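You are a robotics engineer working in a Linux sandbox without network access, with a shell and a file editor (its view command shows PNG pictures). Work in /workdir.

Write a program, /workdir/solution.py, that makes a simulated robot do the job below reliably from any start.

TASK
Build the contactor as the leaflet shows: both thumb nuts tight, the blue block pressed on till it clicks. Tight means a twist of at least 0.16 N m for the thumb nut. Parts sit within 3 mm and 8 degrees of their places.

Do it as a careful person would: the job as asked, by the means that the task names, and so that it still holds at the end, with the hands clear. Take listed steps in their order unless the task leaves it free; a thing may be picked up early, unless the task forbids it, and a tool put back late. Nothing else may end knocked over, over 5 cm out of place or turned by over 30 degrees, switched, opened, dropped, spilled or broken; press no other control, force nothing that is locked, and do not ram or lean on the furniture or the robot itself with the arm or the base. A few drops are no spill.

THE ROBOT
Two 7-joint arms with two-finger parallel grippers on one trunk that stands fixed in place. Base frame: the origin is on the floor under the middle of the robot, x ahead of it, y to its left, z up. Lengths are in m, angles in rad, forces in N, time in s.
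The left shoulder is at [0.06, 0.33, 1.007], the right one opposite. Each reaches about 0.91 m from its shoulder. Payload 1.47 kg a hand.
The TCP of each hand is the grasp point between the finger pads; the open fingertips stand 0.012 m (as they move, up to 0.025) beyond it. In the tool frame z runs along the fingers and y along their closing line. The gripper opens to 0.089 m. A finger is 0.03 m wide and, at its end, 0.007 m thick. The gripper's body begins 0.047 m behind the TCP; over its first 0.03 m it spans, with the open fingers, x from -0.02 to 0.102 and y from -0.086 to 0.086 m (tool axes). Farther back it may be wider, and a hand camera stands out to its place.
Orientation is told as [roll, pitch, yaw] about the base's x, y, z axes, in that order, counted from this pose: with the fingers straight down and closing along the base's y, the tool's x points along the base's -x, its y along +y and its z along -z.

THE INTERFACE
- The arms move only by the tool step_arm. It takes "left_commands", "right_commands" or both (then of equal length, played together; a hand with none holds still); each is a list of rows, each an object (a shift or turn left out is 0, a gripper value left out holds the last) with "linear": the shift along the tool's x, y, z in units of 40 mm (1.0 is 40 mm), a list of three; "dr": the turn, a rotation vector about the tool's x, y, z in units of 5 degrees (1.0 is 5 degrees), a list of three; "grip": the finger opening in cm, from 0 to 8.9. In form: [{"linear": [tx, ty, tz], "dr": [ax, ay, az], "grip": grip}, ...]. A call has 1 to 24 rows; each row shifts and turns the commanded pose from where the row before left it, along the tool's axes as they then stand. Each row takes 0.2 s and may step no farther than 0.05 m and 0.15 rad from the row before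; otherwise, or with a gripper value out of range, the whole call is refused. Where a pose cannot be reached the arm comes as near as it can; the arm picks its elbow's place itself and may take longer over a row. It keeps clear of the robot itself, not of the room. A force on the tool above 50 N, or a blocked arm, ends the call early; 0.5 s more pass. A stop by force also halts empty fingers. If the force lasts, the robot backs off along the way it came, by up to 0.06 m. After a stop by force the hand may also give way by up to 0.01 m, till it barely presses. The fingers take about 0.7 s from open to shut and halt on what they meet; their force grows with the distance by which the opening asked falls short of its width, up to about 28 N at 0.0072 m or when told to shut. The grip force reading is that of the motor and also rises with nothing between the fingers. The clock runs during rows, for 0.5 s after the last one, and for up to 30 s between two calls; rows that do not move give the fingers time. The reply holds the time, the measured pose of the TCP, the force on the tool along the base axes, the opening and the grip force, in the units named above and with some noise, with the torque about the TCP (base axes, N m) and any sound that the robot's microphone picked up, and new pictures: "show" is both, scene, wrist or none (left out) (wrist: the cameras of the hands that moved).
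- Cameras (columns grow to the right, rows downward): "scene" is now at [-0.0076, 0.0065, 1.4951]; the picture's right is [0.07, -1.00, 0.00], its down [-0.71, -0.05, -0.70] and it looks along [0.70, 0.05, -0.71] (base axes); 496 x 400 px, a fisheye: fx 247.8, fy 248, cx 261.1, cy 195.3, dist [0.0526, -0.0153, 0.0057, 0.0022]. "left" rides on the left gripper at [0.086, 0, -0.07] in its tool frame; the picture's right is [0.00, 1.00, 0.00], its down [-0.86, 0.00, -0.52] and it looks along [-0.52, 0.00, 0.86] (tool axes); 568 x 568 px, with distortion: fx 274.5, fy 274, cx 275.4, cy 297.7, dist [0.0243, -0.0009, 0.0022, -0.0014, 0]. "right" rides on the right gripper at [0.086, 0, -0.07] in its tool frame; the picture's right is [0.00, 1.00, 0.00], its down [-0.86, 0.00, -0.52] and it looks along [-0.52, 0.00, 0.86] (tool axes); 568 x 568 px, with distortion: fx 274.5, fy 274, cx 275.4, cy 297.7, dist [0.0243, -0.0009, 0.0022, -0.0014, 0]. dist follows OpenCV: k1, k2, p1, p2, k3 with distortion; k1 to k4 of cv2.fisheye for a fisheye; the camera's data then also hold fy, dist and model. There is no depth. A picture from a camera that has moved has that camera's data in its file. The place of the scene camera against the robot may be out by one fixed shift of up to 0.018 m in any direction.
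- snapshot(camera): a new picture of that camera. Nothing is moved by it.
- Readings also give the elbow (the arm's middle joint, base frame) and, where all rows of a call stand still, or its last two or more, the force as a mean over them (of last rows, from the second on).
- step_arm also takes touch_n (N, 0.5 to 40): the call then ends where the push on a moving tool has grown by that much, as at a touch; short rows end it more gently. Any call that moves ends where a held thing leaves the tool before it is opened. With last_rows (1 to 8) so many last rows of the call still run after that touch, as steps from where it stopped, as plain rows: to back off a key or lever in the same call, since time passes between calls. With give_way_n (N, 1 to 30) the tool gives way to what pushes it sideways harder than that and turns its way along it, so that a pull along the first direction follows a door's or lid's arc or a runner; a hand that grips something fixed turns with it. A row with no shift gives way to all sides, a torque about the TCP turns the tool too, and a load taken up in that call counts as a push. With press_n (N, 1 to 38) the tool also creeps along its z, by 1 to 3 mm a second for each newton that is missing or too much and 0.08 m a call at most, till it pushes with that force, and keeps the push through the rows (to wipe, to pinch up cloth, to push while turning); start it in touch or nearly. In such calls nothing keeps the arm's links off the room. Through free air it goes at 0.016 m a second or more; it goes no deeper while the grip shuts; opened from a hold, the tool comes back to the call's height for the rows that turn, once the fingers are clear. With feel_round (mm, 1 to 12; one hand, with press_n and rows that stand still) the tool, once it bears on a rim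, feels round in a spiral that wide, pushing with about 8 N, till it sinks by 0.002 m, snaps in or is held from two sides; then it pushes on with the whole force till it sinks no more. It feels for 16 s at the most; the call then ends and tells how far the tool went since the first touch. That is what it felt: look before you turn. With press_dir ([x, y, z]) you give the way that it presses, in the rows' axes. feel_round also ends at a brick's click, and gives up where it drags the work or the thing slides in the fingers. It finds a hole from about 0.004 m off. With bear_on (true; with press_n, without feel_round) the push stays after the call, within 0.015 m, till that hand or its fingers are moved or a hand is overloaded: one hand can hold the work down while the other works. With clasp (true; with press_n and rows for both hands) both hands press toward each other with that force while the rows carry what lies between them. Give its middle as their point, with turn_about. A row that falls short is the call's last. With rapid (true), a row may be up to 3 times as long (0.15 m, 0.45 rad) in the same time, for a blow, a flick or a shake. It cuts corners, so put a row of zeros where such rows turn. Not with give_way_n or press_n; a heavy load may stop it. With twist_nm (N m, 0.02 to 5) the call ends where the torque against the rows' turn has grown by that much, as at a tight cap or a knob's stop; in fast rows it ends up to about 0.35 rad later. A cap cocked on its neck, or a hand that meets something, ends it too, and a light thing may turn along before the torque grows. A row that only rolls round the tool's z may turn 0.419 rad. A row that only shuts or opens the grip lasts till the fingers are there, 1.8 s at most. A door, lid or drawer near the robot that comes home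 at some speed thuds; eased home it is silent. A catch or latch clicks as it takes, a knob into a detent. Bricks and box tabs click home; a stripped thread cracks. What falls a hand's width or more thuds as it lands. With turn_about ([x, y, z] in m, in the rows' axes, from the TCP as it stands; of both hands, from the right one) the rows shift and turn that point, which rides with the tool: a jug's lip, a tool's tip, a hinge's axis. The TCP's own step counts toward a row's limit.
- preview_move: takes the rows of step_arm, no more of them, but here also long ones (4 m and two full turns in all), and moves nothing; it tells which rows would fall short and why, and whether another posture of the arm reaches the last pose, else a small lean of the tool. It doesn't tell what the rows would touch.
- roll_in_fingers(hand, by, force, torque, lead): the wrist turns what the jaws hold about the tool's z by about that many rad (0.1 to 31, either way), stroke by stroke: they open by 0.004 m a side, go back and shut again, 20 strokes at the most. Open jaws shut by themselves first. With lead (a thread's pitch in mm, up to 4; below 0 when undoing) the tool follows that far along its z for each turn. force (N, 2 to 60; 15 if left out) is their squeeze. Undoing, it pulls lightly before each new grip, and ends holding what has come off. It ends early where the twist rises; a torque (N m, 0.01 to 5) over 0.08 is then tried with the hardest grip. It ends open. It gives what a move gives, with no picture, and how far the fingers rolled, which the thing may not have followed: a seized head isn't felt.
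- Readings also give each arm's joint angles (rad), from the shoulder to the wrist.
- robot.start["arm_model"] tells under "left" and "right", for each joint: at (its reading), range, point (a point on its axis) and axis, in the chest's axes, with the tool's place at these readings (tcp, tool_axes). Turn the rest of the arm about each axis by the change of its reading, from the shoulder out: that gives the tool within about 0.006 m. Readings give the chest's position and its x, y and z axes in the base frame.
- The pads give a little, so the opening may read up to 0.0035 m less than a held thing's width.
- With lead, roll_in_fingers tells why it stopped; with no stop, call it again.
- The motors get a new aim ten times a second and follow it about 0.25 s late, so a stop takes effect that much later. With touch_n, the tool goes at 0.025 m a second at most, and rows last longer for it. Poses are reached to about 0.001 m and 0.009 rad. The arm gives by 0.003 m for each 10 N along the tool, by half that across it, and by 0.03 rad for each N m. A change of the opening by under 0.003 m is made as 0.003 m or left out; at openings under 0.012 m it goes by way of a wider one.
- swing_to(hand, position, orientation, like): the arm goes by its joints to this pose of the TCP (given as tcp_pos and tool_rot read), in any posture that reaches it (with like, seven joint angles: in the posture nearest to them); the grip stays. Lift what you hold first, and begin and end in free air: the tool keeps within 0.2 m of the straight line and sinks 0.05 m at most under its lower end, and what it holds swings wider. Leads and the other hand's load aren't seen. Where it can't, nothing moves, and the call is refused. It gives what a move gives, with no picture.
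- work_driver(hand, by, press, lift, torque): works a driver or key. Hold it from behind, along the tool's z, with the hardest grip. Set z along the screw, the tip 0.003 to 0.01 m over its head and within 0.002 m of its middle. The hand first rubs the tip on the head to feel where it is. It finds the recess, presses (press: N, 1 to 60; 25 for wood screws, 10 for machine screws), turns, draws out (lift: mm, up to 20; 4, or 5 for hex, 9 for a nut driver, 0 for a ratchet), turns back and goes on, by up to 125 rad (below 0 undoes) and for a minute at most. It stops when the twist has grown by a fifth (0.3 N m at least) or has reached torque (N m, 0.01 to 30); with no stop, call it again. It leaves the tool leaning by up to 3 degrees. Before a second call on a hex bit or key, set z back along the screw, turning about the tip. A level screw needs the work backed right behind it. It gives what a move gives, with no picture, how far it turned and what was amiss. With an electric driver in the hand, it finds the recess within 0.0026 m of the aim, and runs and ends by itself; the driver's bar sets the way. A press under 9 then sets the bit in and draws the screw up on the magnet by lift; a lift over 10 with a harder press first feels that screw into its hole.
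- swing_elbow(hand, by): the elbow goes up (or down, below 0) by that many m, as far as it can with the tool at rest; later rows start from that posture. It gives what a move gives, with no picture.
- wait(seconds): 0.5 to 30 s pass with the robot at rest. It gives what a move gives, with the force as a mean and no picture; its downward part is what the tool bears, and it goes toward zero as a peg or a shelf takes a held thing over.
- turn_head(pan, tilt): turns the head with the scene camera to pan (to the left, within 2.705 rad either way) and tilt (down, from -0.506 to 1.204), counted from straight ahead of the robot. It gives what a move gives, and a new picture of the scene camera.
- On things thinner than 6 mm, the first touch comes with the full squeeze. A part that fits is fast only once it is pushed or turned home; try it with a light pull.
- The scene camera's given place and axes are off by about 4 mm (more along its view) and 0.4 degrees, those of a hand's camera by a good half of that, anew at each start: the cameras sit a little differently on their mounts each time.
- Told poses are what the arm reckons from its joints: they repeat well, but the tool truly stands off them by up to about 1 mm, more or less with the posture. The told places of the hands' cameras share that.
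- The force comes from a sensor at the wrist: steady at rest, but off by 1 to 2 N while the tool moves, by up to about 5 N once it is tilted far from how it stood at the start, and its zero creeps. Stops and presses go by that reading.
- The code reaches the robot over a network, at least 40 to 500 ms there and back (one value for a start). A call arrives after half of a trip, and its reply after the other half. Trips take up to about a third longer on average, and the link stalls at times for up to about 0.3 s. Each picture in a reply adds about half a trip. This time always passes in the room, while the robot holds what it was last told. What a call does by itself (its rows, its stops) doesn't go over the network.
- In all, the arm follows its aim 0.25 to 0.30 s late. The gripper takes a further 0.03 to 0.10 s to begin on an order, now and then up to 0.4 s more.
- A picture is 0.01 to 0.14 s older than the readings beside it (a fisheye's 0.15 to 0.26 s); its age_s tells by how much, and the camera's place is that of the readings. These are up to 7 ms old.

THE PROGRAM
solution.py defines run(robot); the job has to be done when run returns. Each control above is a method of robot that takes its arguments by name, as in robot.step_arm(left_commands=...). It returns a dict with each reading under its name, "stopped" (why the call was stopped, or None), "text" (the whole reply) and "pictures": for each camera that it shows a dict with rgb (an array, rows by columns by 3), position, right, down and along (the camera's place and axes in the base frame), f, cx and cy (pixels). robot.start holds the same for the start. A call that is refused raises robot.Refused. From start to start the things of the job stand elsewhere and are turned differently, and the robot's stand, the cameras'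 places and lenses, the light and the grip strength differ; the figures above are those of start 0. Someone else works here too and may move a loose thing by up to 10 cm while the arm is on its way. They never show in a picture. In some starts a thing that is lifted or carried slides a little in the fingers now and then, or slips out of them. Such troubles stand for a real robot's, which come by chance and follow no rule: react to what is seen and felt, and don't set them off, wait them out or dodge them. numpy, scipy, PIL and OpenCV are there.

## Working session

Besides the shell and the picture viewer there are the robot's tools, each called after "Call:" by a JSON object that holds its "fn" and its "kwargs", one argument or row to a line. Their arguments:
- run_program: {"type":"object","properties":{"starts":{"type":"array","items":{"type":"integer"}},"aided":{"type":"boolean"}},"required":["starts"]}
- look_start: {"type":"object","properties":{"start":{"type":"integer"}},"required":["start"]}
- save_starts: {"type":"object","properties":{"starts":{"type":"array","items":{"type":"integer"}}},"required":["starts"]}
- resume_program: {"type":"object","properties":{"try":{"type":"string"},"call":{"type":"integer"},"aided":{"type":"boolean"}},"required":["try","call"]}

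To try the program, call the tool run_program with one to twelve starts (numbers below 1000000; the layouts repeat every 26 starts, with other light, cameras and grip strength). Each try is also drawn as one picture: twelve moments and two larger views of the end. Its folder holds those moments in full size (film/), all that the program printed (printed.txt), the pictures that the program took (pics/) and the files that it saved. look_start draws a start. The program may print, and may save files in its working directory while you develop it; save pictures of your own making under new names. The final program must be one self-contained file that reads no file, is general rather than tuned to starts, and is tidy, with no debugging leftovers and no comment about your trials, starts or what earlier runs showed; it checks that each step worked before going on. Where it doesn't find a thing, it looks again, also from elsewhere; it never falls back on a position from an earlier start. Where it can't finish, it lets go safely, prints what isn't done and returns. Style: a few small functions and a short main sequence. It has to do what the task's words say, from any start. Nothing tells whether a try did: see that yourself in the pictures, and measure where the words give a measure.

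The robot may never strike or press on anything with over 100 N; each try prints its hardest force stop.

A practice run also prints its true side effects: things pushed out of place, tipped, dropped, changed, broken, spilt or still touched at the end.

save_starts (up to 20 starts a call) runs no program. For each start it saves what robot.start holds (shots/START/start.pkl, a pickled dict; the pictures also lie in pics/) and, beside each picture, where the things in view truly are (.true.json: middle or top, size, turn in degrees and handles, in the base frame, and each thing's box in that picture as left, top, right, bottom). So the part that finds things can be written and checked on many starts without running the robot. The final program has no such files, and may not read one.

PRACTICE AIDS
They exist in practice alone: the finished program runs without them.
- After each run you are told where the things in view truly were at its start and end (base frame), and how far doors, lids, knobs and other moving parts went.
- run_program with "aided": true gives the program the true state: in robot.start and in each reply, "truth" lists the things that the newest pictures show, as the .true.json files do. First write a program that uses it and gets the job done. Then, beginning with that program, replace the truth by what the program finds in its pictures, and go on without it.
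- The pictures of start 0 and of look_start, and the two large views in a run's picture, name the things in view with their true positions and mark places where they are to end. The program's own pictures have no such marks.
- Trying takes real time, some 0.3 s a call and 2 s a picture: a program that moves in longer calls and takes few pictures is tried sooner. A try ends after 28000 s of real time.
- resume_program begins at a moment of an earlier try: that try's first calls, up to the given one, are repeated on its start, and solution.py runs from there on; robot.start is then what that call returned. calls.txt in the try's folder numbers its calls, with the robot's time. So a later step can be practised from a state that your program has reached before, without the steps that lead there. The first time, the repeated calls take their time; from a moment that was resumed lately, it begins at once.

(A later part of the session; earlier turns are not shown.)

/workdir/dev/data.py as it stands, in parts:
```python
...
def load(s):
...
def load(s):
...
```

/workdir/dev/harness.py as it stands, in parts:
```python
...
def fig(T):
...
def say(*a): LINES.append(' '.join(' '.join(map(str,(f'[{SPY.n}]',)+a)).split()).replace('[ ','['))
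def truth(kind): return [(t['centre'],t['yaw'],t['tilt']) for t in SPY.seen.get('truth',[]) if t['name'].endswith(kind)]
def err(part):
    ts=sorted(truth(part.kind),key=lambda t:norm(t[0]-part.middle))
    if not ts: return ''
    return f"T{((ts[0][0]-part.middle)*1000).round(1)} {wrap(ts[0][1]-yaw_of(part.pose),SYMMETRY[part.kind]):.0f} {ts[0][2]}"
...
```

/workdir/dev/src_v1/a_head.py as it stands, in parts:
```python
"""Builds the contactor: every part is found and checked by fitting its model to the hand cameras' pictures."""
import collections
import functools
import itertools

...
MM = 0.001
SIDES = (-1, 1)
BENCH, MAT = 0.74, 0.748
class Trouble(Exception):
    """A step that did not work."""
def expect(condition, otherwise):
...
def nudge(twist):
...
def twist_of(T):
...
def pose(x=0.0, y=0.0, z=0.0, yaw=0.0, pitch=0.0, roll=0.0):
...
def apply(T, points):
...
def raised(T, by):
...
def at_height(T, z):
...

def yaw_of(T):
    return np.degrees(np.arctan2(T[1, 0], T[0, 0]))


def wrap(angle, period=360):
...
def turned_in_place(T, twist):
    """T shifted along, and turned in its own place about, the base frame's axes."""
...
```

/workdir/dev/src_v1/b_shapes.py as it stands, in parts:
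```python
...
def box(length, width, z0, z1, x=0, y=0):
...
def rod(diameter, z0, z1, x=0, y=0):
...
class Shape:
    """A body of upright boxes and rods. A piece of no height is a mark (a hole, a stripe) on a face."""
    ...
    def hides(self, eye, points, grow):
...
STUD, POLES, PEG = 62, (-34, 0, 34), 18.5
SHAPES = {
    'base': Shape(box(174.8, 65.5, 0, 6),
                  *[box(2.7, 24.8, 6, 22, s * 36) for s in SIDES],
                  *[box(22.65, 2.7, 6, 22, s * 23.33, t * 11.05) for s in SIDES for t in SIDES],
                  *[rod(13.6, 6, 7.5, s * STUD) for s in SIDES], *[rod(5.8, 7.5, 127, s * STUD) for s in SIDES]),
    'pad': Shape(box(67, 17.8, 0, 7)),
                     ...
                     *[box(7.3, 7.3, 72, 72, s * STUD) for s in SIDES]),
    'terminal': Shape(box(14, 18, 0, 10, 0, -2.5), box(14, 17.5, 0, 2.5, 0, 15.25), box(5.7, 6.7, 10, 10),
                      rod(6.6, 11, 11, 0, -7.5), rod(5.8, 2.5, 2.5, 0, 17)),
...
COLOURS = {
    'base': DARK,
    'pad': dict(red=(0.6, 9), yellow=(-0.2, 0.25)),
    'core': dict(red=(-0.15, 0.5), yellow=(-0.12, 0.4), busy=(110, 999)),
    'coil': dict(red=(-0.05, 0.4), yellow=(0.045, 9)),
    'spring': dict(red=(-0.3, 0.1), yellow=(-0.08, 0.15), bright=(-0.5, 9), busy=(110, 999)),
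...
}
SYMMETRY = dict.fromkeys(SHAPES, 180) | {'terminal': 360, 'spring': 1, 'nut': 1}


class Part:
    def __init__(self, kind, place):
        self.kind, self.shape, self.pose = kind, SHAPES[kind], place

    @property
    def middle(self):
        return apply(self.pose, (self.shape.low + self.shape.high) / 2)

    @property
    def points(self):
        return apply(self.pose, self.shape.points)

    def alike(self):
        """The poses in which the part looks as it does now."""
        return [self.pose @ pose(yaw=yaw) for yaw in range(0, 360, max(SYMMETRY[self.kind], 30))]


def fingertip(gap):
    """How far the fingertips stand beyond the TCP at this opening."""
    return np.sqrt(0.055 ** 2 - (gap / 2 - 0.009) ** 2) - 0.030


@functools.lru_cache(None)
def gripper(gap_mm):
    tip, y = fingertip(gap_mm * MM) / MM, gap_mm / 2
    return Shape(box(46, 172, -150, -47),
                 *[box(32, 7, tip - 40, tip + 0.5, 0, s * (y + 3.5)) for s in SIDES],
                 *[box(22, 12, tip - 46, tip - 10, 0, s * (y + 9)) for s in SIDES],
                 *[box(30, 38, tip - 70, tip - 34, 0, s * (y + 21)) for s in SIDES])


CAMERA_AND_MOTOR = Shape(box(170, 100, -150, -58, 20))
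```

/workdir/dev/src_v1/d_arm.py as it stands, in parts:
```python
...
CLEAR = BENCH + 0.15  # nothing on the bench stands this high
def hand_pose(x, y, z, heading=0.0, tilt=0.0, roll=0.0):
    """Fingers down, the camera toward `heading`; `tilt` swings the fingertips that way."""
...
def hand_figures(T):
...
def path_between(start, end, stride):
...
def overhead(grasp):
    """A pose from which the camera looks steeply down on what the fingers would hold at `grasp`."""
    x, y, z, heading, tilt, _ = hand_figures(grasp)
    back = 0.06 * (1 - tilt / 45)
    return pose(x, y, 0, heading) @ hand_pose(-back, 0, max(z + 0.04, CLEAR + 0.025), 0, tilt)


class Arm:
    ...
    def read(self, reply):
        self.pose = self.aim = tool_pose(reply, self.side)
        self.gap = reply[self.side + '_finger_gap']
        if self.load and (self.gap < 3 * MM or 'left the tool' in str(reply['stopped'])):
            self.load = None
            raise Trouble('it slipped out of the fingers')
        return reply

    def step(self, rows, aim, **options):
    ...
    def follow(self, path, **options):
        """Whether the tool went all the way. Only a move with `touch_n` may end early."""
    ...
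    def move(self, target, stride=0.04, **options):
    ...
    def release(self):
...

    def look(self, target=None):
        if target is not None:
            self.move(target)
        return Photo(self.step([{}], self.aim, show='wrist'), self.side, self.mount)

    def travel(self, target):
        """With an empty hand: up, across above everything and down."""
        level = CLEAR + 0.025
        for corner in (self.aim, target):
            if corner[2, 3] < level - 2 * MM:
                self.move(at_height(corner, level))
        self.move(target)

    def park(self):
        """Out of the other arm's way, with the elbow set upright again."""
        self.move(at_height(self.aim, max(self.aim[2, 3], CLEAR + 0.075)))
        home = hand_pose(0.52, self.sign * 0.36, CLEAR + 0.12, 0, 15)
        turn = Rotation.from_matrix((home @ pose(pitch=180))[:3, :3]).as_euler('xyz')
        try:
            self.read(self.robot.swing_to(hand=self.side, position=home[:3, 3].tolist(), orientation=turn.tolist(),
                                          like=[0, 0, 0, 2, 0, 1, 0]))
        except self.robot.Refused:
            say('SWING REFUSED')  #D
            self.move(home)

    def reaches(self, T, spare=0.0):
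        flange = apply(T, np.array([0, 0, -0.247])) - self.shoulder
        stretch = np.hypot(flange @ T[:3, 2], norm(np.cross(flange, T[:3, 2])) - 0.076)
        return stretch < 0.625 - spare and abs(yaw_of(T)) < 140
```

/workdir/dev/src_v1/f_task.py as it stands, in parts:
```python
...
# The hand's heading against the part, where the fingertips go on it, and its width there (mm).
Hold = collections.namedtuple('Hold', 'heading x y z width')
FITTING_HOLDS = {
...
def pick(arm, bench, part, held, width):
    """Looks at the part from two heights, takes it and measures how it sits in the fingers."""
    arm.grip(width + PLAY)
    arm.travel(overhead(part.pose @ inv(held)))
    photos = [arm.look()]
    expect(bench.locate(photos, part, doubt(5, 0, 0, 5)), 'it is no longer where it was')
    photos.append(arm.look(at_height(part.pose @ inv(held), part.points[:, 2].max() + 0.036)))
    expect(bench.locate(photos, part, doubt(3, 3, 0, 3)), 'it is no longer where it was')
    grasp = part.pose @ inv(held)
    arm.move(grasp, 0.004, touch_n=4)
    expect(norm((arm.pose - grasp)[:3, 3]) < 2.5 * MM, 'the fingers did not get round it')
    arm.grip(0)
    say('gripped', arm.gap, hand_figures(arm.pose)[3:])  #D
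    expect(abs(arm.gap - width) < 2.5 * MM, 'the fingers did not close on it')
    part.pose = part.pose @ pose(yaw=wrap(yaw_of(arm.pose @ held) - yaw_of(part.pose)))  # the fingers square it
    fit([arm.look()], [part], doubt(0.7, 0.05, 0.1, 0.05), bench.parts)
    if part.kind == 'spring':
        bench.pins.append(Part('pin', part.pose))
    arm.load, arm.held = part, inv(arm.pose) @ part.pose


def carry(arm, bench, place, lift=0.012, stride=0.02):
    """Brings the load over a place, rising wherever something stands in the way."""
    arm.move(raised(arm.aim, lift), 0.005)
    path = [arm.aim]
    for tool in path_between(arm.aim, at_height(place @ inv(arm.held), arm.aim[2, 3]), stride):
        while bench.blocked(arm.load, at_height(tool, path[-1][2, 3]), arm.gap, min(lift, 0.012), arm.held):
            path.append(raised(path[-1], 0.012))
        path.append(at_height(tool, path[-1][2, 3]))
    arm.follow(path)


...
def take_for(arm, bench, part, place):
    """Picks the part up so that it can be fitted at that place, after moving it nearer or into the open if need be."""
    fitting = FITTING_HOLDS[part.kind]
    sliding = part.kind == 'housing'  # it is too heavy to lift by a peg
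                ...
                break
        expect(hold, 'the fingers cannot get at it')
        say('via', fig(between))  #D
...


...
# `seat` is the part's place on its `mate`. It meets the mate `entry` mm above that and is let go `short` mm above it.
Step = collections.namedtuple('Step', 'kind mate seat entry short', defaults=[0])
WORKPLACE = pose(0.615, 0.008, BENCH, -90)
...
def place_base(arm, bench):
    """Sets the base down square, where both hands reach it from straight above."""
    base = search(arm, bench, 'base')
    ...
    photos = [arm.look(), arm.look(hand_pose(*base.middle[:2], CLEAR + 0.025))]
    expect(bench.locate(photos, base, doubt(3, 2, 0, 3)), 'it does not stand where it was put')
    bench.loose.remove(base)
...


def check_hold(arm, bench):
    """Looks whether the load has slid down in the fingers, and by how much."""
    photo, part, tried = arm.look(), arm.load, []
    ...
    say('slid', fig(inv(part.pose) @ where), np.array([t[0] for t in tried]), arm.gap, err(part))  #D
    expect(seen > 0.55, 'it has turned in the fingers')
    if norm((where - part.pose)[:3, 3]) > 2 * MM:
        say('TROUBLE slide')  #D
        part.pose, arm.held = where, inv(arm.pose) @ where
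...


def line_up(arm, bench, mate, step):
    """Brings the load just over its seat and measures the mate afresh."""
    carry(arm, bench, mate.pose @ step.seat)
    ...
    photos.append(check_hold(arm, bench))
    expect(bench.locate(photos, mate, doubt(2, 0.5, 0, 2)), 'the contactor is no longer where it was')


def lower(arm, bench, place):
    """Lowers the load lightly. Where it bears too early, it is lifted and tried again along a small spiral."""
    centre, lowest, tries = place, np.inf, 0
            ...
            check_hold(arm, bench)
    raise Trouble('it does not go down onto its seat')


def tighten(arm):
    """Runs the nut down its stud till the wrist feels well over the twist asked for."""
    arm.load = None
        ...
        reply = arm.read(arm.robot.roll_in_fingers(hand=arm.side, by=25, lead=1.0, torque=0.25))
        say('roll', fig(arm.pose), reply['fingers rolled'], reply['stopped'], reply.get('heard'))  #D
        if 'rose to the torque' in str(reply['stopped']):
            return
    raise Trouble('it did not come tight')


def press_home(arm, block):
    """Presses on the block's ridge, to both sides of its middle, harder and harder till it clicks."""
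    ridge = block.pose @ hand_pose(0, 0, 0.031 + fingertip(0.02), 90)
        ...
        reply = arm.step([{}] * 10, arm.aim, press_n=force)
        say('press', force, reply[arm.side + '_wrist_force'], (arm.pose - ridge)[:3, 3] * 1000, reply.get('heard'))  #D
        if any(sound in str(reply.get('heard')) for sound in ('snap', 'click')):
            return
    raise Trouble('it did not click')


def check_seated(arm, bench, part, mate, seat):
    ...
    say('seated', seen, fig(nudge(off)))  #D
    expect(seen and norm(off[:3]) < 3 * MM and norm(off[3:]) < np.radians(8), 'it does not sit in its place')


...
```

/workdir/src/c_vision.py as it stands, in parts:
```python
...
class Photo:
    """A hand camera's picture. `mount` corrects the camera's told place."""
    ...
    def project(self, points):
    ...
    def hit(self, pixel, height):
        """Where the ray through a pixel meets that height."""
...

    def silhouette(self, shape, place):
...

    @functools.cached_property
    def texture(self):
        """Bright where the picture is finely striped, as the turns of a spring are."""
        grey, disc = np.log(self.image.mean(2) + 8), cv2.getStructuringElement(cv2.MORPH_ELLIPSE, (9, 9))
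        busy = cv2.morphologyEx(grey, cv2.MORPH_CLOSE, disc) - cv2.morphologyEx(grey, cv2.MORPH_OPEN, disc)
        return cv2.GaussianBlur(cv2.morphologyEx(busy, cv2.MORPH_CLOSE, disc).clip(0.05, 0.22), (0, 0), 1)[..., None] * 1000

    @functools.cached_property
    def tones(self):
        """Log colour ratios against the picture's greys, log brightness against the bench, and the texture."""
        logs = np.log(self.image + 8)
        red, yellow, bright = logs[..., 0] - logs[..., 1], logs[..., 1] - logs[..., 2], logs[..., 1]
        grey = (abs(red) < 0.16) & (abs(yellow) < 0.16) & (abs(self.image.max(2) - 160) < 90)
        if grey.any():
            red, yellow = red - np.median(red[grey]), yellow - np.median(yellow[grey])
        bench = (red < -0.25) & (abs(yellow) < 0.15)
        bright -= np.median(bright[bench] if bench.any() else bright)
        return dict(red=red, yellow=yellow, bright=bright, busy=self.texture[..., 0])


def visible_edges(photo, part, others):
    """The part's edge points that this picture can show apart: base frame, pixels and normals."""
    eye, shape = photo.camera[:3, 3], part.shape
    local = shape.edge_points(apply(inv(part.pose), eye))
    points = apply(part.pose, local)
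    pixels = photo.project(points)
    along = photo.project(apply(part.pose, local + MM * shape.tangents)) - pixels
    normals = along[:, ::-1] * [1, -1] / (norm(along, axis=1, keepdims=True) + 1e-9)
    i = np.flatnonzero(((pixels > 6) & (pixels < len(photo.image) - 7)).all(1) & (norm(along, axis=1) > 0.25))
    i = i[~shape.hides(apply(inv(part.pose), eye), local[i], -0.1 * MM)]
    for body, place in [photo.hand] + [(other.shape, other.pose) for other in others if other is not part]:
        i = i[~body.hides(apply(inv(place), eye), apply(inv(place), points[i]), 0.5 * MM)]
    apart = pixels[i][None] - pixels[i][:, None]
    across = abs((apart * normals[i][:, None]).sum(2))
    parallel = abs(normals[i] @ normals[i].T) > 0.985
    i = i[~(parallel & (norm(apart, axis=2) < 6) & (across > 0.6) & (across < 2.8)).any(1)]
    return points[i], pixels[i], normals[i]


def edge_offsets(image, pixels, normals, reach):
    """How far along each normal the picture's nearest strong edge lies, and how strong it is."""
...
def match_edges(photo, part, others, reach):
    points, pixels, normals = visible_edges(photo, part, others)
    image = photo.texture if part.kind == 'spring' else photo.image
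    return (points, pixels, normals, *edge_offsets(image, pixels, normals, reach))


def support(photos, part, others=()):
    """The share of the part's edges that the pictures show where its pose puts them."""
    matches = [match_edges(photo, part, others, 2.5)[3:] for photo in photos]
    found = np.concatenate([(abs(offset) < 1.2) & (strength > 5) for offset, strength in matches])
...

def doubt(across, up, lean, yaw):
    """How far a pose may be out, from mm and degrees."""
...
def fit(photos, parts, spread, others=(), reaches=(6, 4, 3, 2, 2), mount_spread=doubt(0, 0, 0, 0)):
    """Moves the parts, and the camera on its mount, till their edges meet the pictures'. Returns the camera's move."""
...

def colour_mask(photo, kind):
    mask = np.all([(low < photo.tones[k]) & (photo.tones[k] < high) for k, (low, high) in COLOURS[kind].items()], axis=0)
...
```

```bash
cd /workdir; python - <<'E'
import re
# ---------- a_head
s=open('src/a_head.py').read()
s=s.replace('''def yaw_of(T):
    return np.degrees(np.arctan2(T[1, 0], T[0, 0]))
''','''def yaw_of(T, axis=0):
    return np.degrees(np.arctan2(T[1, axis], T[0, axis]))
''')
s=s.replace("import collections\n","import collections\nimport contextlib\n")
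open('src/a_head.py','w').write(s)

# ---------- b_shapes
s=open('src/b_shapes.py').read()
s=s.replace("*[rod(13.6, 6, 7.5, s * STUD) for s in SIDES], *[rod(5.8, 7.5, 127, s * STUD)","*[rod(13.6, 6, 7.5, s * STUD) for s in SIDES], *[rod(5.8, 7.5, 127, s * STUD)")
a=s.index('class Part:');b=s.index('def fingertip')
s=s[:a]+'''class Part:
    """A part at a pose. One that is not `sure` has to be looked for."""

    def __init__(self, kind, place, sure=True):
        self.kind, self.shape, self.pose, self.sure = kind, SHAPES[kind], place, sure

    @property
    def middle(self):
        return apply(self.pose, (self.shape.low + self.shape.high) / 2)

    @property
    def points(self):
        return apply(self.pose, self.shape.points)

    @property
    def upright(self):
        return self.pose[2, 2] > 0.9999

    def moved_to(self, middle):
        return Part(self.kind, pose(*middle - self.middle) @ self.pose)

    def alike(self):
        """The poses in which the part looks as it does now."""
        return [self.pose @ pose(yaw=yaw) for yaw in range(0, 360, max(SYMMETRY[self.kind], 30))]


'''+s[b:]
s=s.replace('''    return Shape(box(46, 172, -150, -47),''','''    return Shape(box(46, 172, -150, -47),''')
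s=s.replace("CAMERA_AND_MOTOR = Shape(box(170, 100, -150, -58, 20))","CAMERA_AND_WRIST = Shape(box(70, 70, -150, -58, 70), box(90, 110, -260, -75))")
open('src/b_shapes.py','w').write(s)

# ---------- c_vision
s=open('src/c_vision.py').read()
a=s.index('    @functools.cached_property\n    def texture');b=s.index('def visible_edges')
s=s[:a]+'''    @functools.cached_property
    def tones(self):
        """Log colour ratios against the picture's greys, log brightness against the bench, and fine contrast."""
        logs = np.log(self.image + 8)
        red, yellow, bright = logs[..., 0] - logs[..., 1], logs[..., 1] - logs[..., 2], logs[..., 1].copy()
        grey = (abs(red) < 0.16) & (abs(yellow) < 0.16) & (abs(self.image.max(2) - 160) < 90)
        if grey.any():
            red, yellow = red - np.median(red[grey]), yellow - np.median(yellow[grey])
        bench = (red < -0.25) & (abs(yellow) < 0.15)
        bright -= np.median(bright[bench] if bench.any() else bright)
        disc = cv2.getStructuringElement(cv2.MORPH_ELLIPSE, (9, 9))
        busy = cv2.morphologyEx(bright, cv2.MORPH_CLOSE, disc) - cv2.morphologyEx(bright, cv2.MORPH_OPEN, disc)
        busy = cv2.GaussianBlur(cv2.morphologyEx(busy, cv2.MORPH_CLOSE, disc).clip(0.05, 0.22), (0, 0), 1)
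        return dict(red=red, yellow=yellow, bright=bright, busy=busy)

    def mask(self, kind, known=()):
        """Where the picture has the colour of this kind of part, but for the hand and the known parts."""
        match = np.all([(low < self.tones[k]) & (self.tones[k] < high) for k, (low, high) in COLOURS[kind].items()], axis=0)
        taken = np.max([self.silhouette(*self.hand)] + [self.silhouette(part.shape, part.pose) for part in known], axis=0)
        return cv2.morphologyEx(np.uint8(match), cv2.MORPH_CLOSE, np.ones((3, 3))) & ~cv2.dilate(taken, np.ones((7, 7)))


def cover(photo, mask, part, reach=2):
    """How well the part's silhouette covers the mask when shifted by up to `reach` pixels, and that shift."""
    shadow = photo.silhouette(part.shape, part.pose)
    x, y, w, h = cv2.boundingRect(shadow)
    if not w:
        return 0, 0
    area = np.pad(mask, reach + 4)[y:y + h + 8 + 2 * reach, x:x + w + 8 + 2 * reach]
    match = cv2.matchTemplate(area, np.pad(shadow[y:y + h, x:x + w], 4), cv2.TM_CCOEFF_NORMED)
    return max(match.max(), 0), np.argwhere(match > match.max() - 0.01).mean(0)[::-1] - reach


def align(masks, part, reach, level=True):
    """Shifts the part (keeping its height, if `level`) onto each photo's mask, and tells how well it covers them."""
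    A, b, middle = np.diag([1e-3, 1e-3, 1e4 if level else 1e-3]), np.zeros(3), part.middle
    for photo, mask in masks.items():
        score, shift = cover(photo, mask, part, reach)
        point = photo.hit(photo.project(middle) + shift, middle[2])
        ray = point - photo.camera[:3, 3]
        across = score ** 2 * (np.eye(3) - np.outer(ray, ray) / (ray @ ray))
        A, b = A + across, b + across @ (point - middle)
    part.pose = pose(*np.linalg.solve(A, b)) @ part.pose
    return np.mean([cover(photo, mask, part)[0] for photo, mask in masks.items()])


def hidden(photo, points, others):
    bodies = [photo.hand] + [(other.shape, other.pose) for other in others]
    return np.any([body.hides(apply(inv(place), photo.camera[:3, 3]), apply(inv(place), points), 0.5 * MM)
                   for body, place in bodies], axis=0)


'''+s[b:]
s=s.replace('''    for body, place in [photo.hand] + [(other.shape, other.pose) for other in others if other is not part]:
        i = i[~body.hides(apply(inv(place), eye), apply(inv(place), points[i]), 0.5 * MM)]
''','''    i = i[~hidden(photo, points[i], [p for p in others if p is not part and norm((p.pose - part.pose)[:2, 3]) < 0.2])]
''')
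s=s.replace('''    image = photo.texture if part.kind == 'spring' else photo.image
    return (points, pixels, normals, *edge_offsets(image, pixels, normals, reach))
''','''    return (points, pixels, normals, *edge_offsets(photo.image, pixels, normals, reach))
''')
s=s.replace('''    """The share of the part's edges that the pictures show where its pose puts them."""
''','''    """The share of the part's edges that the pictures show in their place. A spring has only its silhouette."""
    if part.kind == 'spring':
        return np.mean([cover(photo, photo.mask(part.kind), part)[0] for photo in photos]) - 0.15
''')
a=s.index('def colour_mask(')
s=s[:a]+'''def blobs(photo, mask, kind):
    """The middle and half the size of each patch of the mask that is on the bench and large enough for such a part."""
    sizes = np.sort(SHAPES[kind].high - SHAPES[kind].low)
    _, _, stats, centres = cv2.connectedComponentsWithStats(cv2.morphologyEx(mask, cv2.MORPH_OPEN, np.ones((4, 4))))
    for (_, _, w, h, area), pixel in zip(stats[1:], centres[1:]):
        x, y, z = photo.hit(pixel, MAT)
        scale = photo.focal[0] / apply(inv(photo.camera), np.array([x, y, z]))[2]
        if 0.48 < x < 1 and abs(y) < 0.62 and area > 0.3 * sizes[0] * sizes[2] * scale ** 2:
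            yield pixel, min(max(w, h) // 2, 40)


def likeliest(masks, guesses, reach, spread, others):
    """The likeness and the part that come of the best of these guesses, shifted onto the masks and fitted."""
    level = spread[2] < MM
    covering = sorted(((align(masks, part, reach, level), part) for part in guesses), key=lambda s: -s[0])
    scored = [(0, None)]
    for _, part in [s for s in covering[:4 if level else 30] if s[0] > 0.45]:
        if part.kind != 'spring':
            fit(list(masks), [part], spread, others)
        colour = np.mean([cover(photo, mask, part)[0] for photo, mask in masks.items()])
        scored.append((colour * support(list(masks), part, others), part))
    return max(scored, key=lambda s: s[0])


def spot_standing(photo, kind, level, known):
    """Parts of this kind that stand upright at that height, each with its likeness, leaving out what is known."""
    mask = photo.mask(kind, known)
    turned = [Part(kind, pose(z=level, yaw=yaw)) for yaw in range(0, SYMMETRY[kind], 5)]
    for pixel, reach in blobs(photo, mask, kind):
        guesses = [part.moved_to(photo.hit(pixel, part.middle[2])) for part in turned]
        yield likeliest({photo: mask}, guesses, reach, doubt(5, 0, 0, 10), known)


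def spot_lying(photos, kind, known, others):
    """The same for parts that lie anyhow and at any height, from pictures taken at several places."""
    masks = {photo: photo.mask(kind, known) for photo in photos}
    yaws, spins = range(0, 360, 15), range(0, SYMMETRY[kind], 45)
    pitches = range(0, 91 if kind in REVERSIBLE else 181, 45)
    turned = [Part(kind, pose(yaw=yaw, pitch=pitch) @ pose(yaw=spin)) for yaw, pitch, spin in itertools.product(yaws, pitches, spins)
              if pitch % 180 or (spin == 0 and yaw < SYMMETRY[kind])]
    for pixel, reach in blobs(photos[0], masks[photos[0]], kind):
        ray = np.array([photos[0].hit(pixel, z) for z in np.arange(BENCH, CLEAR, 3 * MM)])
        votes = sum(map_coordinates(cv2.GaussianBlur(np.float32(mask), (0, 0), reach / 3 + 1), photo.project(ray).T[::-1], order=1)
                    for photo, mask in masks.items())
        middle = ray[votes.argmax()]
        showing = {photo: mask for photo, mask in masks.items() if not hidden(photo, middle[None] + [0, 0, 0.01], others)[0]}
        if len(showing) > 1:
            yield likeliest(showing, [part.moved_to(middle) for part in turned], reach, doubt(5, 5, 12, 10), others)


'''
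open('src/c_vision.py','w').write(s)
s=open('src/b_shapes.py').read()
s=s.replace("busy=(110, 999)","busy=(0.11, 9)")
s=s.replace("'spring': 1, 'nut': 1}\n","'spring': 1, 'nut': 1}\nREVERSIBLE = ('pad', 'coil', 'spring', 'nut')\n")
open('src/b_shapes.py','w').write(s)

# ---------- d_arm
s=open('src/d_arm.py').read()
s=s.replace('''    back = 0.06 * (1 - tilt / 45)
    return pose(x, y, 0, heading) @ hand_pose(-back, 0, max(z + 0.04, CLEAR + 0.025), 0, tilt)
''','''    tilt = np.clip(tilt, 0, 40)
    return pose(x, y, 0, heading) @ hand_pose(0.06 * (tilt / 45 - 1), 0, max(z + 0.08, CLEAR + 0.025), 0, tilt)
''')
s=s.replace('''        if self.load and (self.gap < 3 * MM or 'left the tool' in str(reply['stopped'])):
            self.load = None
            raise Trouble('it slipped out of the fingers')
''','''        if self.load:
            self.load.pose = self.pose @ self.held
            if self.gap < 3 * MM or 'left the tool' in str(reply['stopped']):
                self.load = None
                raise Trouble('it slipped out of the fingers')
''')
a=s.index('    def look(');b=s.index("        turn = Rotation.from_matrix((home")
s=s[:a]+'''    def travel(self, target):
        """With an empty hand: up, across above everything and gently down."""
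        if self.aim[2, 3] < CLEAR + 0.02:
            self.move(at_height(self.aim, CLEAR + 0.025))
        self.move(at_height(target, max(target[2, 3], CLEAR + 0.025)))
        if target[2, 3] < CLEAR + 0.02:
            expect(self.move(target, 0.008, touch_n=5), 'the hand met something')

    def look(self, target=None):
        if target is not None:
            self.travel(target)
        return Photo(self.step([{}], self.aim, show='wrist'), self.side, self.mount)

    def look_around(self, x, y):
        """Pictures from straight above a place on the bench and from both sides of it."""
        photos = []
        for aside in (0, -0.1 * self.sign, 0.1 * self.sign):
            tool = hand_pose(x, y + aside, CLEAR + 0.13, 0, np.interp(x, (0.55, 0.8), (10, 30))) @ pose(-0.086, 0, 0.07)
            while not self.reaches(tool):
                tool = pose(-0.01) @ tool
            photos.append(self.look(tool))
        return photos

    def park(self):
        """Out of the other arm's way, with the elbow set upright again."""
        home = hand_pose(0.52, self.sign * 0.36, CLEAR + 0.12, 0, 15)
        if abs(self.pose - home).max() < 0.02:
            return
        self.move(at_height(self.aim, max(self.aim[2, 3], CLEAR + 0.075)))
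'''+s[b:]
s=s.replace('''        flange = apply(T, np.array([0, 0, -0.247])) - self.shoulder
        stretch = np.hypot(flange @ T[:3, 2], norm(np.cross(flange, T[:3, 2])) - 0.076)
        return stretch < 0.625 - spare and abs(yaw_of(T)) < 140
''','''        """Whether the arm gets there without stretching out, winding up or straightening its wrist."""
        flange, (heading, tilt) = apply(T, np.array([0, 0, -0.247])) - self.shoulder, hand_figures(T)[3:5]
        stretch = np.hypot(flange @ T[:3, 2], norm(np.cross(flange, T[:3, 2])) - 0.076)
        return stretch < 0.625 - spare and (50 < abs(heading) < 130 if not -25 < tilt < 45 else abs(heading) < 140)


def arm_at(arms, y):
    """The arm on that side of the bench, with the other one out of its way."""
    near, far = arms if y > 0 else arms[::-1]
    far.park()
    return near
''')
open('src/d_arm.py','w').write(s)
E
cat > src/e_bench.py <<'E'
# ---------------------------------------------------------------- keeping track of the parts

KITS = {'left': dict(housing=1, carrier=1, coil=1, pad=1, core=1, spring=2),
        'right': dict(cover=1, block=1, bridge=3, terminal=6, nut=2)}
SEEN = 0.45  # the share of its edges that a part has to show
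LIKELY = 0.36  # the likeness from which a part counts as found


def sweeps(bodies, points, margin):
    """Whether these bodies (shape, pose) come that near to any of the points on their way down from above."""
    below = bodies[0][1][:3, 3] - [0, 0, 100]
    points = points[norm((points - below)[:, :2], axis=1) < 0.25]
    return any(shape.hides(apply(inv(place), below), apply(inv(place), points), margin).any() for shape, place in bodies)


def hand_at(tool, gap):
    return [(gripper(round(gap / MM)), tool), (CAMERA_AND_WRIST, tool)]


class Bench:
    """The parts as last seen, `built` in or `loose`, the `pins` that held the springs, and each kit's outline."""

    def __init__(self):
        self.built, self.loose, self.pins, self.outlines = [], [], [], {}

    @property
    def parts(self):
        return self.built + self.loose

    def obstacles(self, but):
        return np.vstack([np.zeros(3)] + [part.points for part in self.parts + self.pins if part is not but])

    def gather(self, photos, kind, count):
        """Takes note of up to `count` parts of a kind that stand on a mat."""
        found = sorted((s for photo in photos for s in spot_standing(photo, kind, MAT, self.parts)), key=lambda s: -s[0])
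        new = []
        for likeness, part in found:
            if likeness > LIKELY and len(new) < count and all(norm(part.middle - p.middle) > 0.015 for p in new):
                new.append(part)
        say('gather', kind, len(new), np.array([s for s, p in found[:2 * count + 1]]))  #D
        self.loose += new
        return new

    def correct(self, part, place):
        """Takes note that a part is at that place. What is built moves as one."""
        moved = place @ inv(part.pose)
        for other in self.built if part in self.built else [part]:
            other.pose = moved @ other.pose

    def locate(self, photos, part, spread):
        """Refines a part's pose, and tells whether the newest picture shows it there."""
        others, tried = [other for other in self.parts if other is not part], []
        for shift in ((0, 0, 0), (0, 3, 0), (0, -3, 0), (3, 0, 0), (-3, 0, 0)):
            guess = part.moved_to(part.middle + np.multiply(shift, MM))
            if part.kind == 'spring':
                align({photo: photo.mask(part.kind) for photo in photos}, guess, 10)
            else:
                fit(photos, [guess], spread, others)
            tried.append((support(photos, guess, others) + 0.03 * (not tried), guess))
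            if tried[-1][0] > 0.9:
                break
        best = max(tried, key=lambda t: t[0])[1]
        seen = support(photos[-1:], best, others) > SEEN
        say('locate', part.kind, fig(best.pose), 'by', fig(inv(part.pose) @ best.pose)[[0, 1, 2, 5]], np.array([support([p], best, others) for p in photos]), np.array([t[0] for t in tried]), err(best))  #D
        if seen:
            self.correct(part, best.pose)
        return seen

    def free_places(self, arm, part, turn=pose()):
        """Places on the arm's mat for the part, turned so and by up to 75 degrees about the vertical, the roomiest first."""
        others, outline = cKDTree(self.obstacles(part)[:, :2]), self.outlines[arm.side]
        now, places = part.points[::5, :2], []
        for yaw in (0, 30, -30, 75, -75):
            turned = Part(part.kind, pose(yaw=yaw) @ turn @ part.pose)
            z = MAT + turned.middle[2] - turned.points[:, 2].min()
            for x, y in itertools.product(np.arange(0.56, 0.79, 0.015), arm.sign * np.arange(0.14, 0.45, 0.02)):
                laid = turned.moved_to((x, y, z))
                points = laid.points[::5, :2]
                outside = max((points @ outline[:, :2].T + outline[:, 2]).max(), 0)
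                trail = np.linspace(points, now, 6) if part.kind == 'housing' else points  # it is slid, not lifted
                room = min(others.query(trail, distance_upper_bound=0.05)[0].min(), 0.04)
                places.append((2 * outside - room + 0.05 * norm(laid.middle - part.middle) + abs(yaw) / 3000, laid.pose))
        return [place for _, place in sorted(places, key=lambda p: p[0])[:400]]


def survey(arm, bench):
    """Finds the parts on the arm's mat and, by seeing them from several sides, how its camera sits on the hand."""
    y, kit = 0.27 * arm.sign, KITS[arm.side]
    photos = [arm.look(hand_pose(0.56, y, 1.0, 0, 25)), arm.look(hand_pose(0.67, y, 0.98, 0, 31))]
    parts = [part for kind, count in kit.items() for part in bench.gather(photos, kind, count)]
    solid = [part for part in parts if part.kind != 'spring']
    expect(len(solid) > 2, f'the {arm.side} kit was not found')
    for headings in ((0, 35), (90, -90)):
        photos += [arm.look(hand_pose(0.63, y, CLEAR, heading)) for heading in headings]
        arm.mount = arm.mount @ fit(photos, solid, doubt(5, 0.3, 0, 5), bench.parts, (10, 7, 5, 3, 2, 2), doubt(3, 3, 0.4, 0.4))
    for spring in [part for part in parts if part not in solid]:
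        bench.locate(photos[:4], spring, None)
        bench.pins.append(Part('pin', spring.pose))
    bench.outlines[arm.side] = ConvexHull(np.vstack([part.points[:, :2] for part in parts])).equations
    missing = collections.Counter(kit) - collections.Counter(part.kind for part in parts)
    bench.loose += [Part(kind, pose(0.68, y, MAT), sure=False) for kind in missing.elements()]
    say('mount', fig(arm.mount), len(parts), min(support(photos, p, bench.parts) for p in solid))  #D
    arm.park()


def search(arms, bench, kind, near):
    """Looks for a part near a place, then all over the bench, and takes note of how it lies."""
    places = sorted(itertools.product((0.6, 0.78), (-0.42, -0.22, -0.03, 0.03, 0.22, 0.42)), key=lambda p: norm(p - near[:2]))
    known = bench.loose + [part for part in bench.built if part.kind == kind]
    for place in [near[:2]] + places:
        for _ in range(2):
            photos = arm_at(arms, place[1]).look_around(*place)
            likeness, part = max(spot_lying(photos, kind, known, bench.parts), key=lambda s: s[0], default=(0, None))
            say('search', kind, np.array(place), round(likeness, 2), part and (fig(part.pose), err(part)), '' if likeness > LIKELY else truth(kind))  #D
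            if likeness < LIKELY / 2:
                break
            if likeness > LIKELY and norm(part.middle[:2] - place) < 0.05:
                level = Part(kind, pose(yaw=yaw_of(part.pose))).moved_to(part.middle)
                bench.loose.append(level if abs(level.points - part.points).max() < 2 * MM else part)
                return
            place = part.middle[:2]


def spares(arms, bench, kind):
    """The loose parts of a kind, after looking for every part that has gone astray."""
    strays = [part for part in bench.loose if not part.sure]
    if all(part.kind != kind for part in bench.loose):
        strays.append(Part(kind, pose(0.74, -0.01)))
    bench.loose = [part for part in bench.loose if part.sure]
    for part in strays:
        search(arms, bench, part.kind, part.middle)
    found = [part for part in bench.loose if part.kind == kind]
    expect(found, 'it was not found')
    return found


def find_contactor(arm, bench):
    """Finds what is built afresh if it has been pushed aside."""
    body = [part for part in bench.built if part.kind in ('base', 'housing', 'cover')][-1]
    photos = arm.look_around(*body.middle[:2])
    if not bench.locate(photos[::-1], body, doubt(3, 0, 0, 3)):
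        _, found = max(spot_standing(photos[0], body.kind, body.pose[2, 3], bench.loose), key=lambda s: s[0], default=(0, None))
        expect(found, 'the contactor was not found')
        bench.correct(body, min(found.alike(), key=lambda T: norm(T - body.pose)))
        bench.locate(photos[::-1], body, doubt(3, 0, 0, 3))


E
cat > src/f_handling.py <<'E'
# ---------------------------------------------------------------- handling

# How parts are held for fitting: the hand's heading against the part, the fingertips' place on it, its width there (mm).
Hold = collections.namedtuple('Hold', 'heading x y z width')
HOLDS = {
    'base': [Hold(heading, STUD, 0, 85, 6) for heading in (90, 50, 130)],
    'pad': [Hold(180, 0, 0, 3.5, 18)], 'core': [Hold(180, 0, 0, 18, 18)], 'coil': [Hold(180, 0, 0, 2, 46)],
    'spring': [Hold(90, 0, 0, 30, 13)], 'carrier': [Hold(90, 0, 0, 18, 10)], 'housing': [Hold(180, 0, 0, 50, 58)],
    'terminal': [Hold(90, 0, 2, 2, 14), Hold(-90, 0, 2, 2, 14)], 'bridge': [Hold(90, 0, 0, 2, 14)],
    'cover': [Hold(0, 0, 0, 16, 58)], 'nut': [Hold(90, 0, 0, 3, 24)], 'block': [Hold(90, 0, 0, 6, 44)],
}
# By these a part can be moved about where the fingers do not get round all of it.
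HANDLES = {'spring': Shape(rod(13, 20, 44)), 'carrier': Shape(box(10, 10, 30, 42)),
           'housing': Shape(box(5, 6, 71.5, 79, 0, -PEG)), 'cover': Shape(box(20, 26, 35.5, 42))}
PLAY = 0.012  # how much wider than a part the fingers open to take it


def fitting_grips(arm, part, place, steepest=40):
    """Grips (the tool's pose, the width, the part's pose to match) by which the arm can fit the part at that place."""
    starts = sorted(part.alike(), key=lambda T: abs(wrap(yaw_of(T) - yaw_of(place))))
    for hold, tilt, start in itertools.product(HOLDS[part.kind], range(0, steepest + 1, 4), starts):
        tips = np.array([hold.x, hold.y, hold.z + 15 * np.sin(np.radians(tilt))]) * MM
        on_part = hand_pose(*tips, hold.heading, tilt) @ pose(z=-fingertip(hold.width * MM))
        if arm.reaches(place @ on_part):
            yield start @ on_part, hold.width * MM, start


def rough_grip(part, shape, heading, tilt, aside=0.0):
    """The grip that takes a part, however it lies, by that shape. A tilted hand uses its fingers' lowest corners."""
    points = apply(pose(yaw=-heading) @ part.pose, shape.points)
    (x, y, z), width = (points.min(0) + points.max(0)) / 2, min(np.ptp(points[:, 1]), 0.1)
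    x += aside + np.clip(tilt / 20, -1, 1) * (0.015 * np.cos(np.radians(tilt)) - 2 * MM)
    z = max(points[:, 2].min() + 1.5 * MM, z - 8 * MM) + 0.015 * abs(np.sin(np.radians(tilt)))
    return pose(yaw=heading) @ hand_pose(x, y, z, 0, tilt) @ pose(z=-fingertip(width)), width, part.pose


def moving_grips(part):
    """Rough grips, the squarest first, at which the fingers do not come down on the part itself."""
    along = yaw_of(part.pose, abs(part.pose[2, :3]).argmin())
    for skew, aside, tilt, shape, quarter in itertools.product(
            (0, 15, -15, 30, -30, 45), (0, 0.01, -0.01), (0, 10, 20, 30, -20, 40),
            (part.shape, HANDLES.get(part.kind)), (0, 90, 180, 270)):
        if shape:
            tool, width, start = rough_grip(part, shape, along + skew + quarter, tilt, aside)
            if not sweeps(hand_at(tool, width + PLAY), part.points, -0.5 * MM):
                yield tool, width, start


def tipping(part):
    """The quarter turn that brings a fallen part nearer to upright, and the grips from which the hand can make it."""
    along = yaw_of(part.pose, 2 if part.pose[2, 2] > -0.7 else 1)
    grips = [rough_grip(part, HANDLES.get(part.kind, part.shape), along + half, tilt) for half, tilt in ((180, 55), (0, -35))]
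    return pose(yaw=along, pitch=-90) @ pose(yaw=-along), grips if part.pose[2, 2] < 0.7 else []


def gets_at(arm, obstacles, tool, width, spare=0.0):
    return width < 0.08 and arm.reaches(tool, spare) and not sweeps(hand_at(tool, width + PLAY), obstacles, MM + spare)


def pick(arm, bench, part, grip, slack):
    """Looks at the part from two heights and closes the fingers on it, within `slack` of the depth and width meant."""
    tool, width, part.pose = grip
    held, part.sure = inv(tool) @ part.pose, False
    arm.travel(overhead(tool))
    arm.grip(width + PLAY)
    photos = [arm.look()]
    expect(bench.locate(photos, part, doubt(5, 0, 0, 5)) or not part.upright, 'it is no longer where it was')
    photos.append(arm.look(at_height(part.pose @ inv(held), part.points[:, 2].max() + 0.036)))
    expect(bench.locate(photos, part, doubt(3, 3, 0, 3)) or not part.upright, 'it is no longer where it was')
    tool = part.pose @ inv(held)
    if not arm.move(tool, 0.004, touch_n=4):
        arm.move(raised(arm.aim, 1.5 * MM))
    expect(norm((arm.pose - tool)[:3, 3]) < slack, 'the fingers did not get round it')
    arm.grip(0)
    say('gripped', arm.gap, round(width, 4), hand_figures(arm.pose)[3:])  #D
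    expect(arm.gap > 3 * MM and abs(arm.gap - width) < slack, 'the fingers did not close on it')
    part.pose = Part(part.kind, arm.pose @ held).moved_to(part.middle).pose  # the fingers square it
    if part.kind == 'spring':
        part.pose = arm.pose @ pose(y=-(inv(arm.pose) @ part.pose)[1, 3]) @ inv(arm.pose) @ part.pose
    else:
        fit([arm.look()], [part], doubt(0.7, 0.05, 0, 0.05), bench.parts)
    arm.load, arm.held = part, inv(arm.pose) @ part.pose


def carry(arm, bench, place, lift=0.012, stride=0.02):
    """Brings the load over a place, rising wherever something stands in the way."""
    arm.move(raised(arm.aim, lift), 0.005)
    path, obstacles = [arm.aim], bench.obstacles(arm.load)
    for tool in path_between(arm.aim, at_height(place @ inv(arm.held), arm.aim[2, 3]), stride):
        tool = at_height(tool, path[-1][2, 3])
        while sweeps(hand_at(tool, arm.gap) + [(arm.load.shape, tool @ arm.held)], obstacles, min(lift, 0.012)):
            tool = raised(tool, 0.012)
            path.append(raised(path[-1], 0.012))
        path.append(tool)
    arm.follow(path)


def put_down(arm, bench, place, lift=0.012):
    """Carries the load to a place, lowers it till it bears and lets go."""
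    part = arm.load
    climb = Part(part.kind, place).points[:, 2].min() - part.points[:, 2].min()
    carry(arm, bench, place, lift + max(climb, 0), 0.01)
    arm.move(raised(place, -0.01) @ inv(arm.held), 0.002, touch_n=3)
    arm.release()
    part.pose = place


def shift(arm, bench, part, place):
    """Lays a part so that it is nearer to being fitted at that place: more upright, flat, within reach, in the open."""
    obstacles = bench.obstacles(part)

    def leads_on(laid):
        grips = tipping(laid)[1] or fitting_grips(arm, laid, place, 12)
        return any(gets_at(arm, obstacles, tool, width, 0.008) for tool, width, _ in grips)

    part.pose = min(part.alike(), key=lambda T: abs(wrap(yaw_of(T) - yaw_of(place))))
    for turn, grips, lift in ((*tipping(part), 0.04), (pose(), moving_grips(part), 0.012)):
        places = functools.lru_cache()(lambda: bench.free_places(arm, part, turn))
        for tool, width, start in (grip for grip in grips if gets_at(arm, obstacles, *grip[:2])):
            for between in places():
                if gets_at(arm, obstacles, between @ inv(start) @ tool, width) and leads_on(Part(part.kind, between)):
                    say('via', fig(between), hand_figures(tool)[3:], hand_figures(between @ inv(start) @ tool)[3:])  #D
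                    was_upright = part.upright
                    pick(arm, bench, part, (tool, width, start), 0.02)
                    put_down(arm, bench, between, 0.003 if part.kind == 'housing' and width < 0.02 else lift)
                    part.sure = was_upright
                    return
    raise Trouble('the fingers cannot get at it')


def fetch(arms, bench, kind, place):
    """Takes a part so that it can be fitted at that place, after shifting it as often as need be. Returns the arm."""
    def order(part):
        in_the_way = norm((part.pose - bench.built[0].pose)[:2, 3]) < 0.12
        turn = abs(wrap(yaw_of(part.pose) - yaw_of(place), SYMMETRY[kind])) if part.upright else 45
        return not in_the_way, turn // 45, abs(part.middle[1])

    for _ in range(8):
        part = min(spares(arms, bench, kind), key=order)
        arm, obstacles = arm_at(arms, part.middle[1]), bench.obstacles(part)
        for grip in fitting_grips(arm, part, place) if part.upright else ():
            if gets_at(arm, obstacles, *grip[:2]):
                pick(arm, bench, part, grip, 2.5 * MM)
                return arm
        part.sure = False
        shift(arm, bench, part, place)
    raise Trouble('it could not be stood up within reach')


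E
rm src/f_task.py
cat > src/g_building.py <<'E'
# ---------------------------------------------------------------- building

# `seat` is the part's place on its `mate`. It meets the mate `entry` mm above that and is let go `short` mm above it.
Step = collections.namedtuple('Step', 'kind mate seat entry short', defaults=[0])
WORKPLACE = pose(0.615, 0.008, BENCH, -90)
STEPS = [
    Step('pad', 'base', pose(z=0.006), 16, 13),
    Step('core', 'base', pose(z=0.014), 8),
    Step('coil', 'base', pose(z=0.024), 26),
    *[Step('spring', 'base', pose(s * STUD * MM, z=0.014), 114, 18) for s in SIDES],
    Step('carrier', 'base', pose(z=0.053), 72),
    Step('housing', 'base', pose(z=0.006), 62),
    *[Step('terminal', 'housing', pose(x * MM, s * PEG * MM, 0.072, 90 - 90 * s), 8) for s in SIDES for x in POLES],
    *[Step('bridge', 'carrier', pose(x * MM, z=0.039), 13) for x in POLES],
    Step('cover', 'housing', pose(z=0.072), 18),
    *[Step('nut', 'cover', pose(s * STUD * MM, z=0.036), 14, 6) for s in SIDES],
    Step('block', 'cover', pose(z=0.036), 6),
]


def place_base(arms, bench):
    """Sets the base down square, where both hands reach it from straight above."""
    base, = spares(arms, bench, 'base')
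    arm, off = arm_at(arms, -1), inv(WORKPLACE) @ base.pose
    if norm(off[:2, 3]) > 0.01 or abs(wrap(yaw_of(off), 180)) > 5 or not base.upright:
        base.sure = False
        grips = [grip for grip in fitting_grips(arm, base, WORKPLACE) if gets_at(arm, bench.obstacles(base), *grip[:2])]
        expect(grips, 'the fingers cannot get at it')
        pick(arm, bench, base, grips[0], 2.5 * MM)
        put_down(arm, bench, WORKPLACE)
    base.pose, base.sure = min(base.alike(), key=lambda T: norm(T - WORKPLACE)), False
    above = hand_pose(*base.middle[:2], CLEAR + 0.025)
    photos = [arm.look(pose(-0.06) @ above), arm.look(above)]
    expect(bench.locate(photos, base, doubt(3, 2, 0, 3)), 'it does not stand where it was put')
    bench.loose.remove(base)
    bench.built.append(base)


def check_hold(arm, bench):
    """Looks whether the load has slid down in the fingers, and by how much."""
    photo, part, tried = arm.look(), arm.load, []
    others = [other for other in bench.parts if other is not part]
    for slide in (0, 2.5, 5, 7.5, 10, 12.5, 15) if part.kind != 'spring' else ():
        guess = Part(part.kind, raised(part.pose, -slide * MM))
        fit([photo], [guess], doubt(0.2, 2, 1, 0.1) if slide else doubt(0.5, 0.2, 0.3, 0.2), others, (3, 3, 2))
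        tried.append((support([photo], guess, others) + 0.15 * (slide == 0), guess.pose))
    seen, where = max(tried, key=lambda t: t[0], default=(1, part.pose))
    say('slid', fig(inv(part.pose) @ where), np.array([t[0] for t in tried]), arm.gap, err(part))  #D
    expect(seen > 0.55, 'it has turned in the fingers')
    if norm((where - part.pose)[:3, 3]) > 2 * MM:
        say('TROUBLE slide')  #D
        part.pose, arm.held = where, inv(arm.pose) @ where
    return photo


def line_up(arm, bench, mate, step):
    """Brings the load just over its seat and measures the mate afresh."""
    carry(arm, bench, mate.pose @ step.seat)
    photos = [check_hold(arm, bench)]
    bench.locate(photos, mate, doubt(3, 0, 0, 3))
    if not arm.move(raised(mate.pose @ step.seat, (step.entry + 5) * MM) @ inv(arm.held), 0.003, touch_n=3):
        arm.move(raised(arm.aim, 4 * MM))
    photos.append(check_hold(arm, bench))
    expect(bench.locate(photos, mate, doubt(2, 0.5, 0, 2)), 'the contactor is no longer where it was')


def lower(arm, bench, place):
    """Lowers the load lightly. Where it bears too early, it is lifted and tried again along a small spiral."""
    centre, lowest, tries = place, np.inf, 0
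    while tries < 40:
        radius, angle = 0.3 * MM * np.sqrt(tries), 2.4 * tries
        wobble = 0.008 * np.sin(np.array([0.9, 1.3, 2.0]) * tries)
        aim = turned_in_place(centre, [radius * np.cos(angle), radius * np.sin(angle), 0, *wobble]) @ inv(arm.held)
        arm.move(at_height(aim, arm.aim[2, 3]))
        arm.move(raised(aim, -1.5 * MM), MM, touch_n=2)
        say('peck', tries, fig(inv(place) @ arm.pose @ arm.held))  #D
        above = (arm.load.pose - place)[2, 3]
        if above < min(1.6 + 0.2 * tries, 2.2) * MM:
            return
        if above < lowest - 3 * MM:
            centre, lowest, tries = pose(*(aim @ arm.held - place)[:3, 3]) @ place, above, 0
        arm.move(raised(arm.aim, 2 * MM))
        tries += 1
        if tries % 10 == 3:
            check_hold(arm, bench)
    raise Trouble('it does not go down onto its seat')


def tighten(arm, nut):
    """Runs the nut down its stud till the wrist feels well over the twist asked for."""
    if not arm.load:
        tool, width, _ = next(fitting_grips(arm, nut, nut.pose))
        arm.grip(width + PLAY)
        arm.travel(tool)
    arm.load = None
    for _ in range(6):
        reply = arm.read(arm.robot.roll_in_fingers(hand=arm.side, by=25, lead=1.0, torque=0.25))
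        say('roll', fig(arm.pose), reply['fingers rolled'], reply['stopped'], reply.get('heard'))  #D
        if 'rose to the torque' in str(reply['stopped']):
            return
    raise Trouble('it did not come tight')


def press_home(arm, block):
    """Presses on the block's ridge, to both sides of its middle, harder and harder till it clicks."""
    ridge = block.pose @ hand_pose(0, 0, 0.031 + fingertip(0.02), 90)
    arm.travel(raised(ridge, 0.008))
    arm.grip(0.02)
    arm.move(raised(ridge, -3 * MM), MM, touch_n=3)
    for force in (15, 24, 32, 38, 38):
        reply = arm.step([{}] * 10, arm.aim, press_n=force)
        say('press', force, reply[arm.side + '_wrist_force'], (arm.pose - ridge)[:3, 3] * 1000, reply.get('heard'))  #D
        if any(sound in str(reply.get('heard')) for sound in ('snap', 'click')):
            return
    raise Trouble('it did not click')


def is_seated(arm, bench, mate, step):
    part = Part(step.kind, mate.pose @ step.seat)
    above = hand_pose(*part.middle[:2], max(part.points[:, 2].max() + 0.08, CLEAR + 0.025))
    photos = [arm.look(above), arm.look(pose(-0.06) @ above)]
    bench.locate(photos, mate, doubt(2, 1, 0, 2))
    part.pose = mate.pose @ step.seat
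    seen = bench.locate(photos, part, doubt(2, 2, 0, 2))
    colour = max(cover(photo, photo.mask(part.kind), part)[0] for photo in photos)
    off = twist_of(inv(mate.pose @ step.seat) @ part.pose)
    say('seated', seen, round(float(colour), 2), fig(nudge(off)))  #D
    return seen and colour > 0.35 and max(norm(off[:2]), off[2]) < 3 * MM and norm(off[3:]) < np.radians(8)


def install(arms, bench, step):
    """Fetches one part and fits it, unless an attempt that went wrong has left it in its place."""
    mate = next(part for part in bench.built if part.kind == step.mate)
    part = next((part for part in bench.loose if part.kind == step.kind and not part.sure), None)
    if part:
        arm = arm_at(arms, step.kind in KITS['left'])
        find_contactor(arm, bench)
    if not (part and is_seated(arm, bench, mate, step)):
        arm = fetch(arms, bench, step.kind, mate.pose @ step.seat)
        part = arm.load
        line_up(arm, bench, mate, step)
        lower(arm, bench, raised(mate.pose @ step.seat, step.short * MM))
    if step.kind == 'nut':
        tighten(arm, Part(step.kind, mate.pose @ step.seat))
    if arm.load:
        arm.release()
    if step.kind == 'block':
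        press_home(arm, Part(step.kind, mate.pose @ step.seat))
    expect(is_seated(arm, bench, mate, step), 'it does not sit in its place')
E
```

```text
(no output)
```

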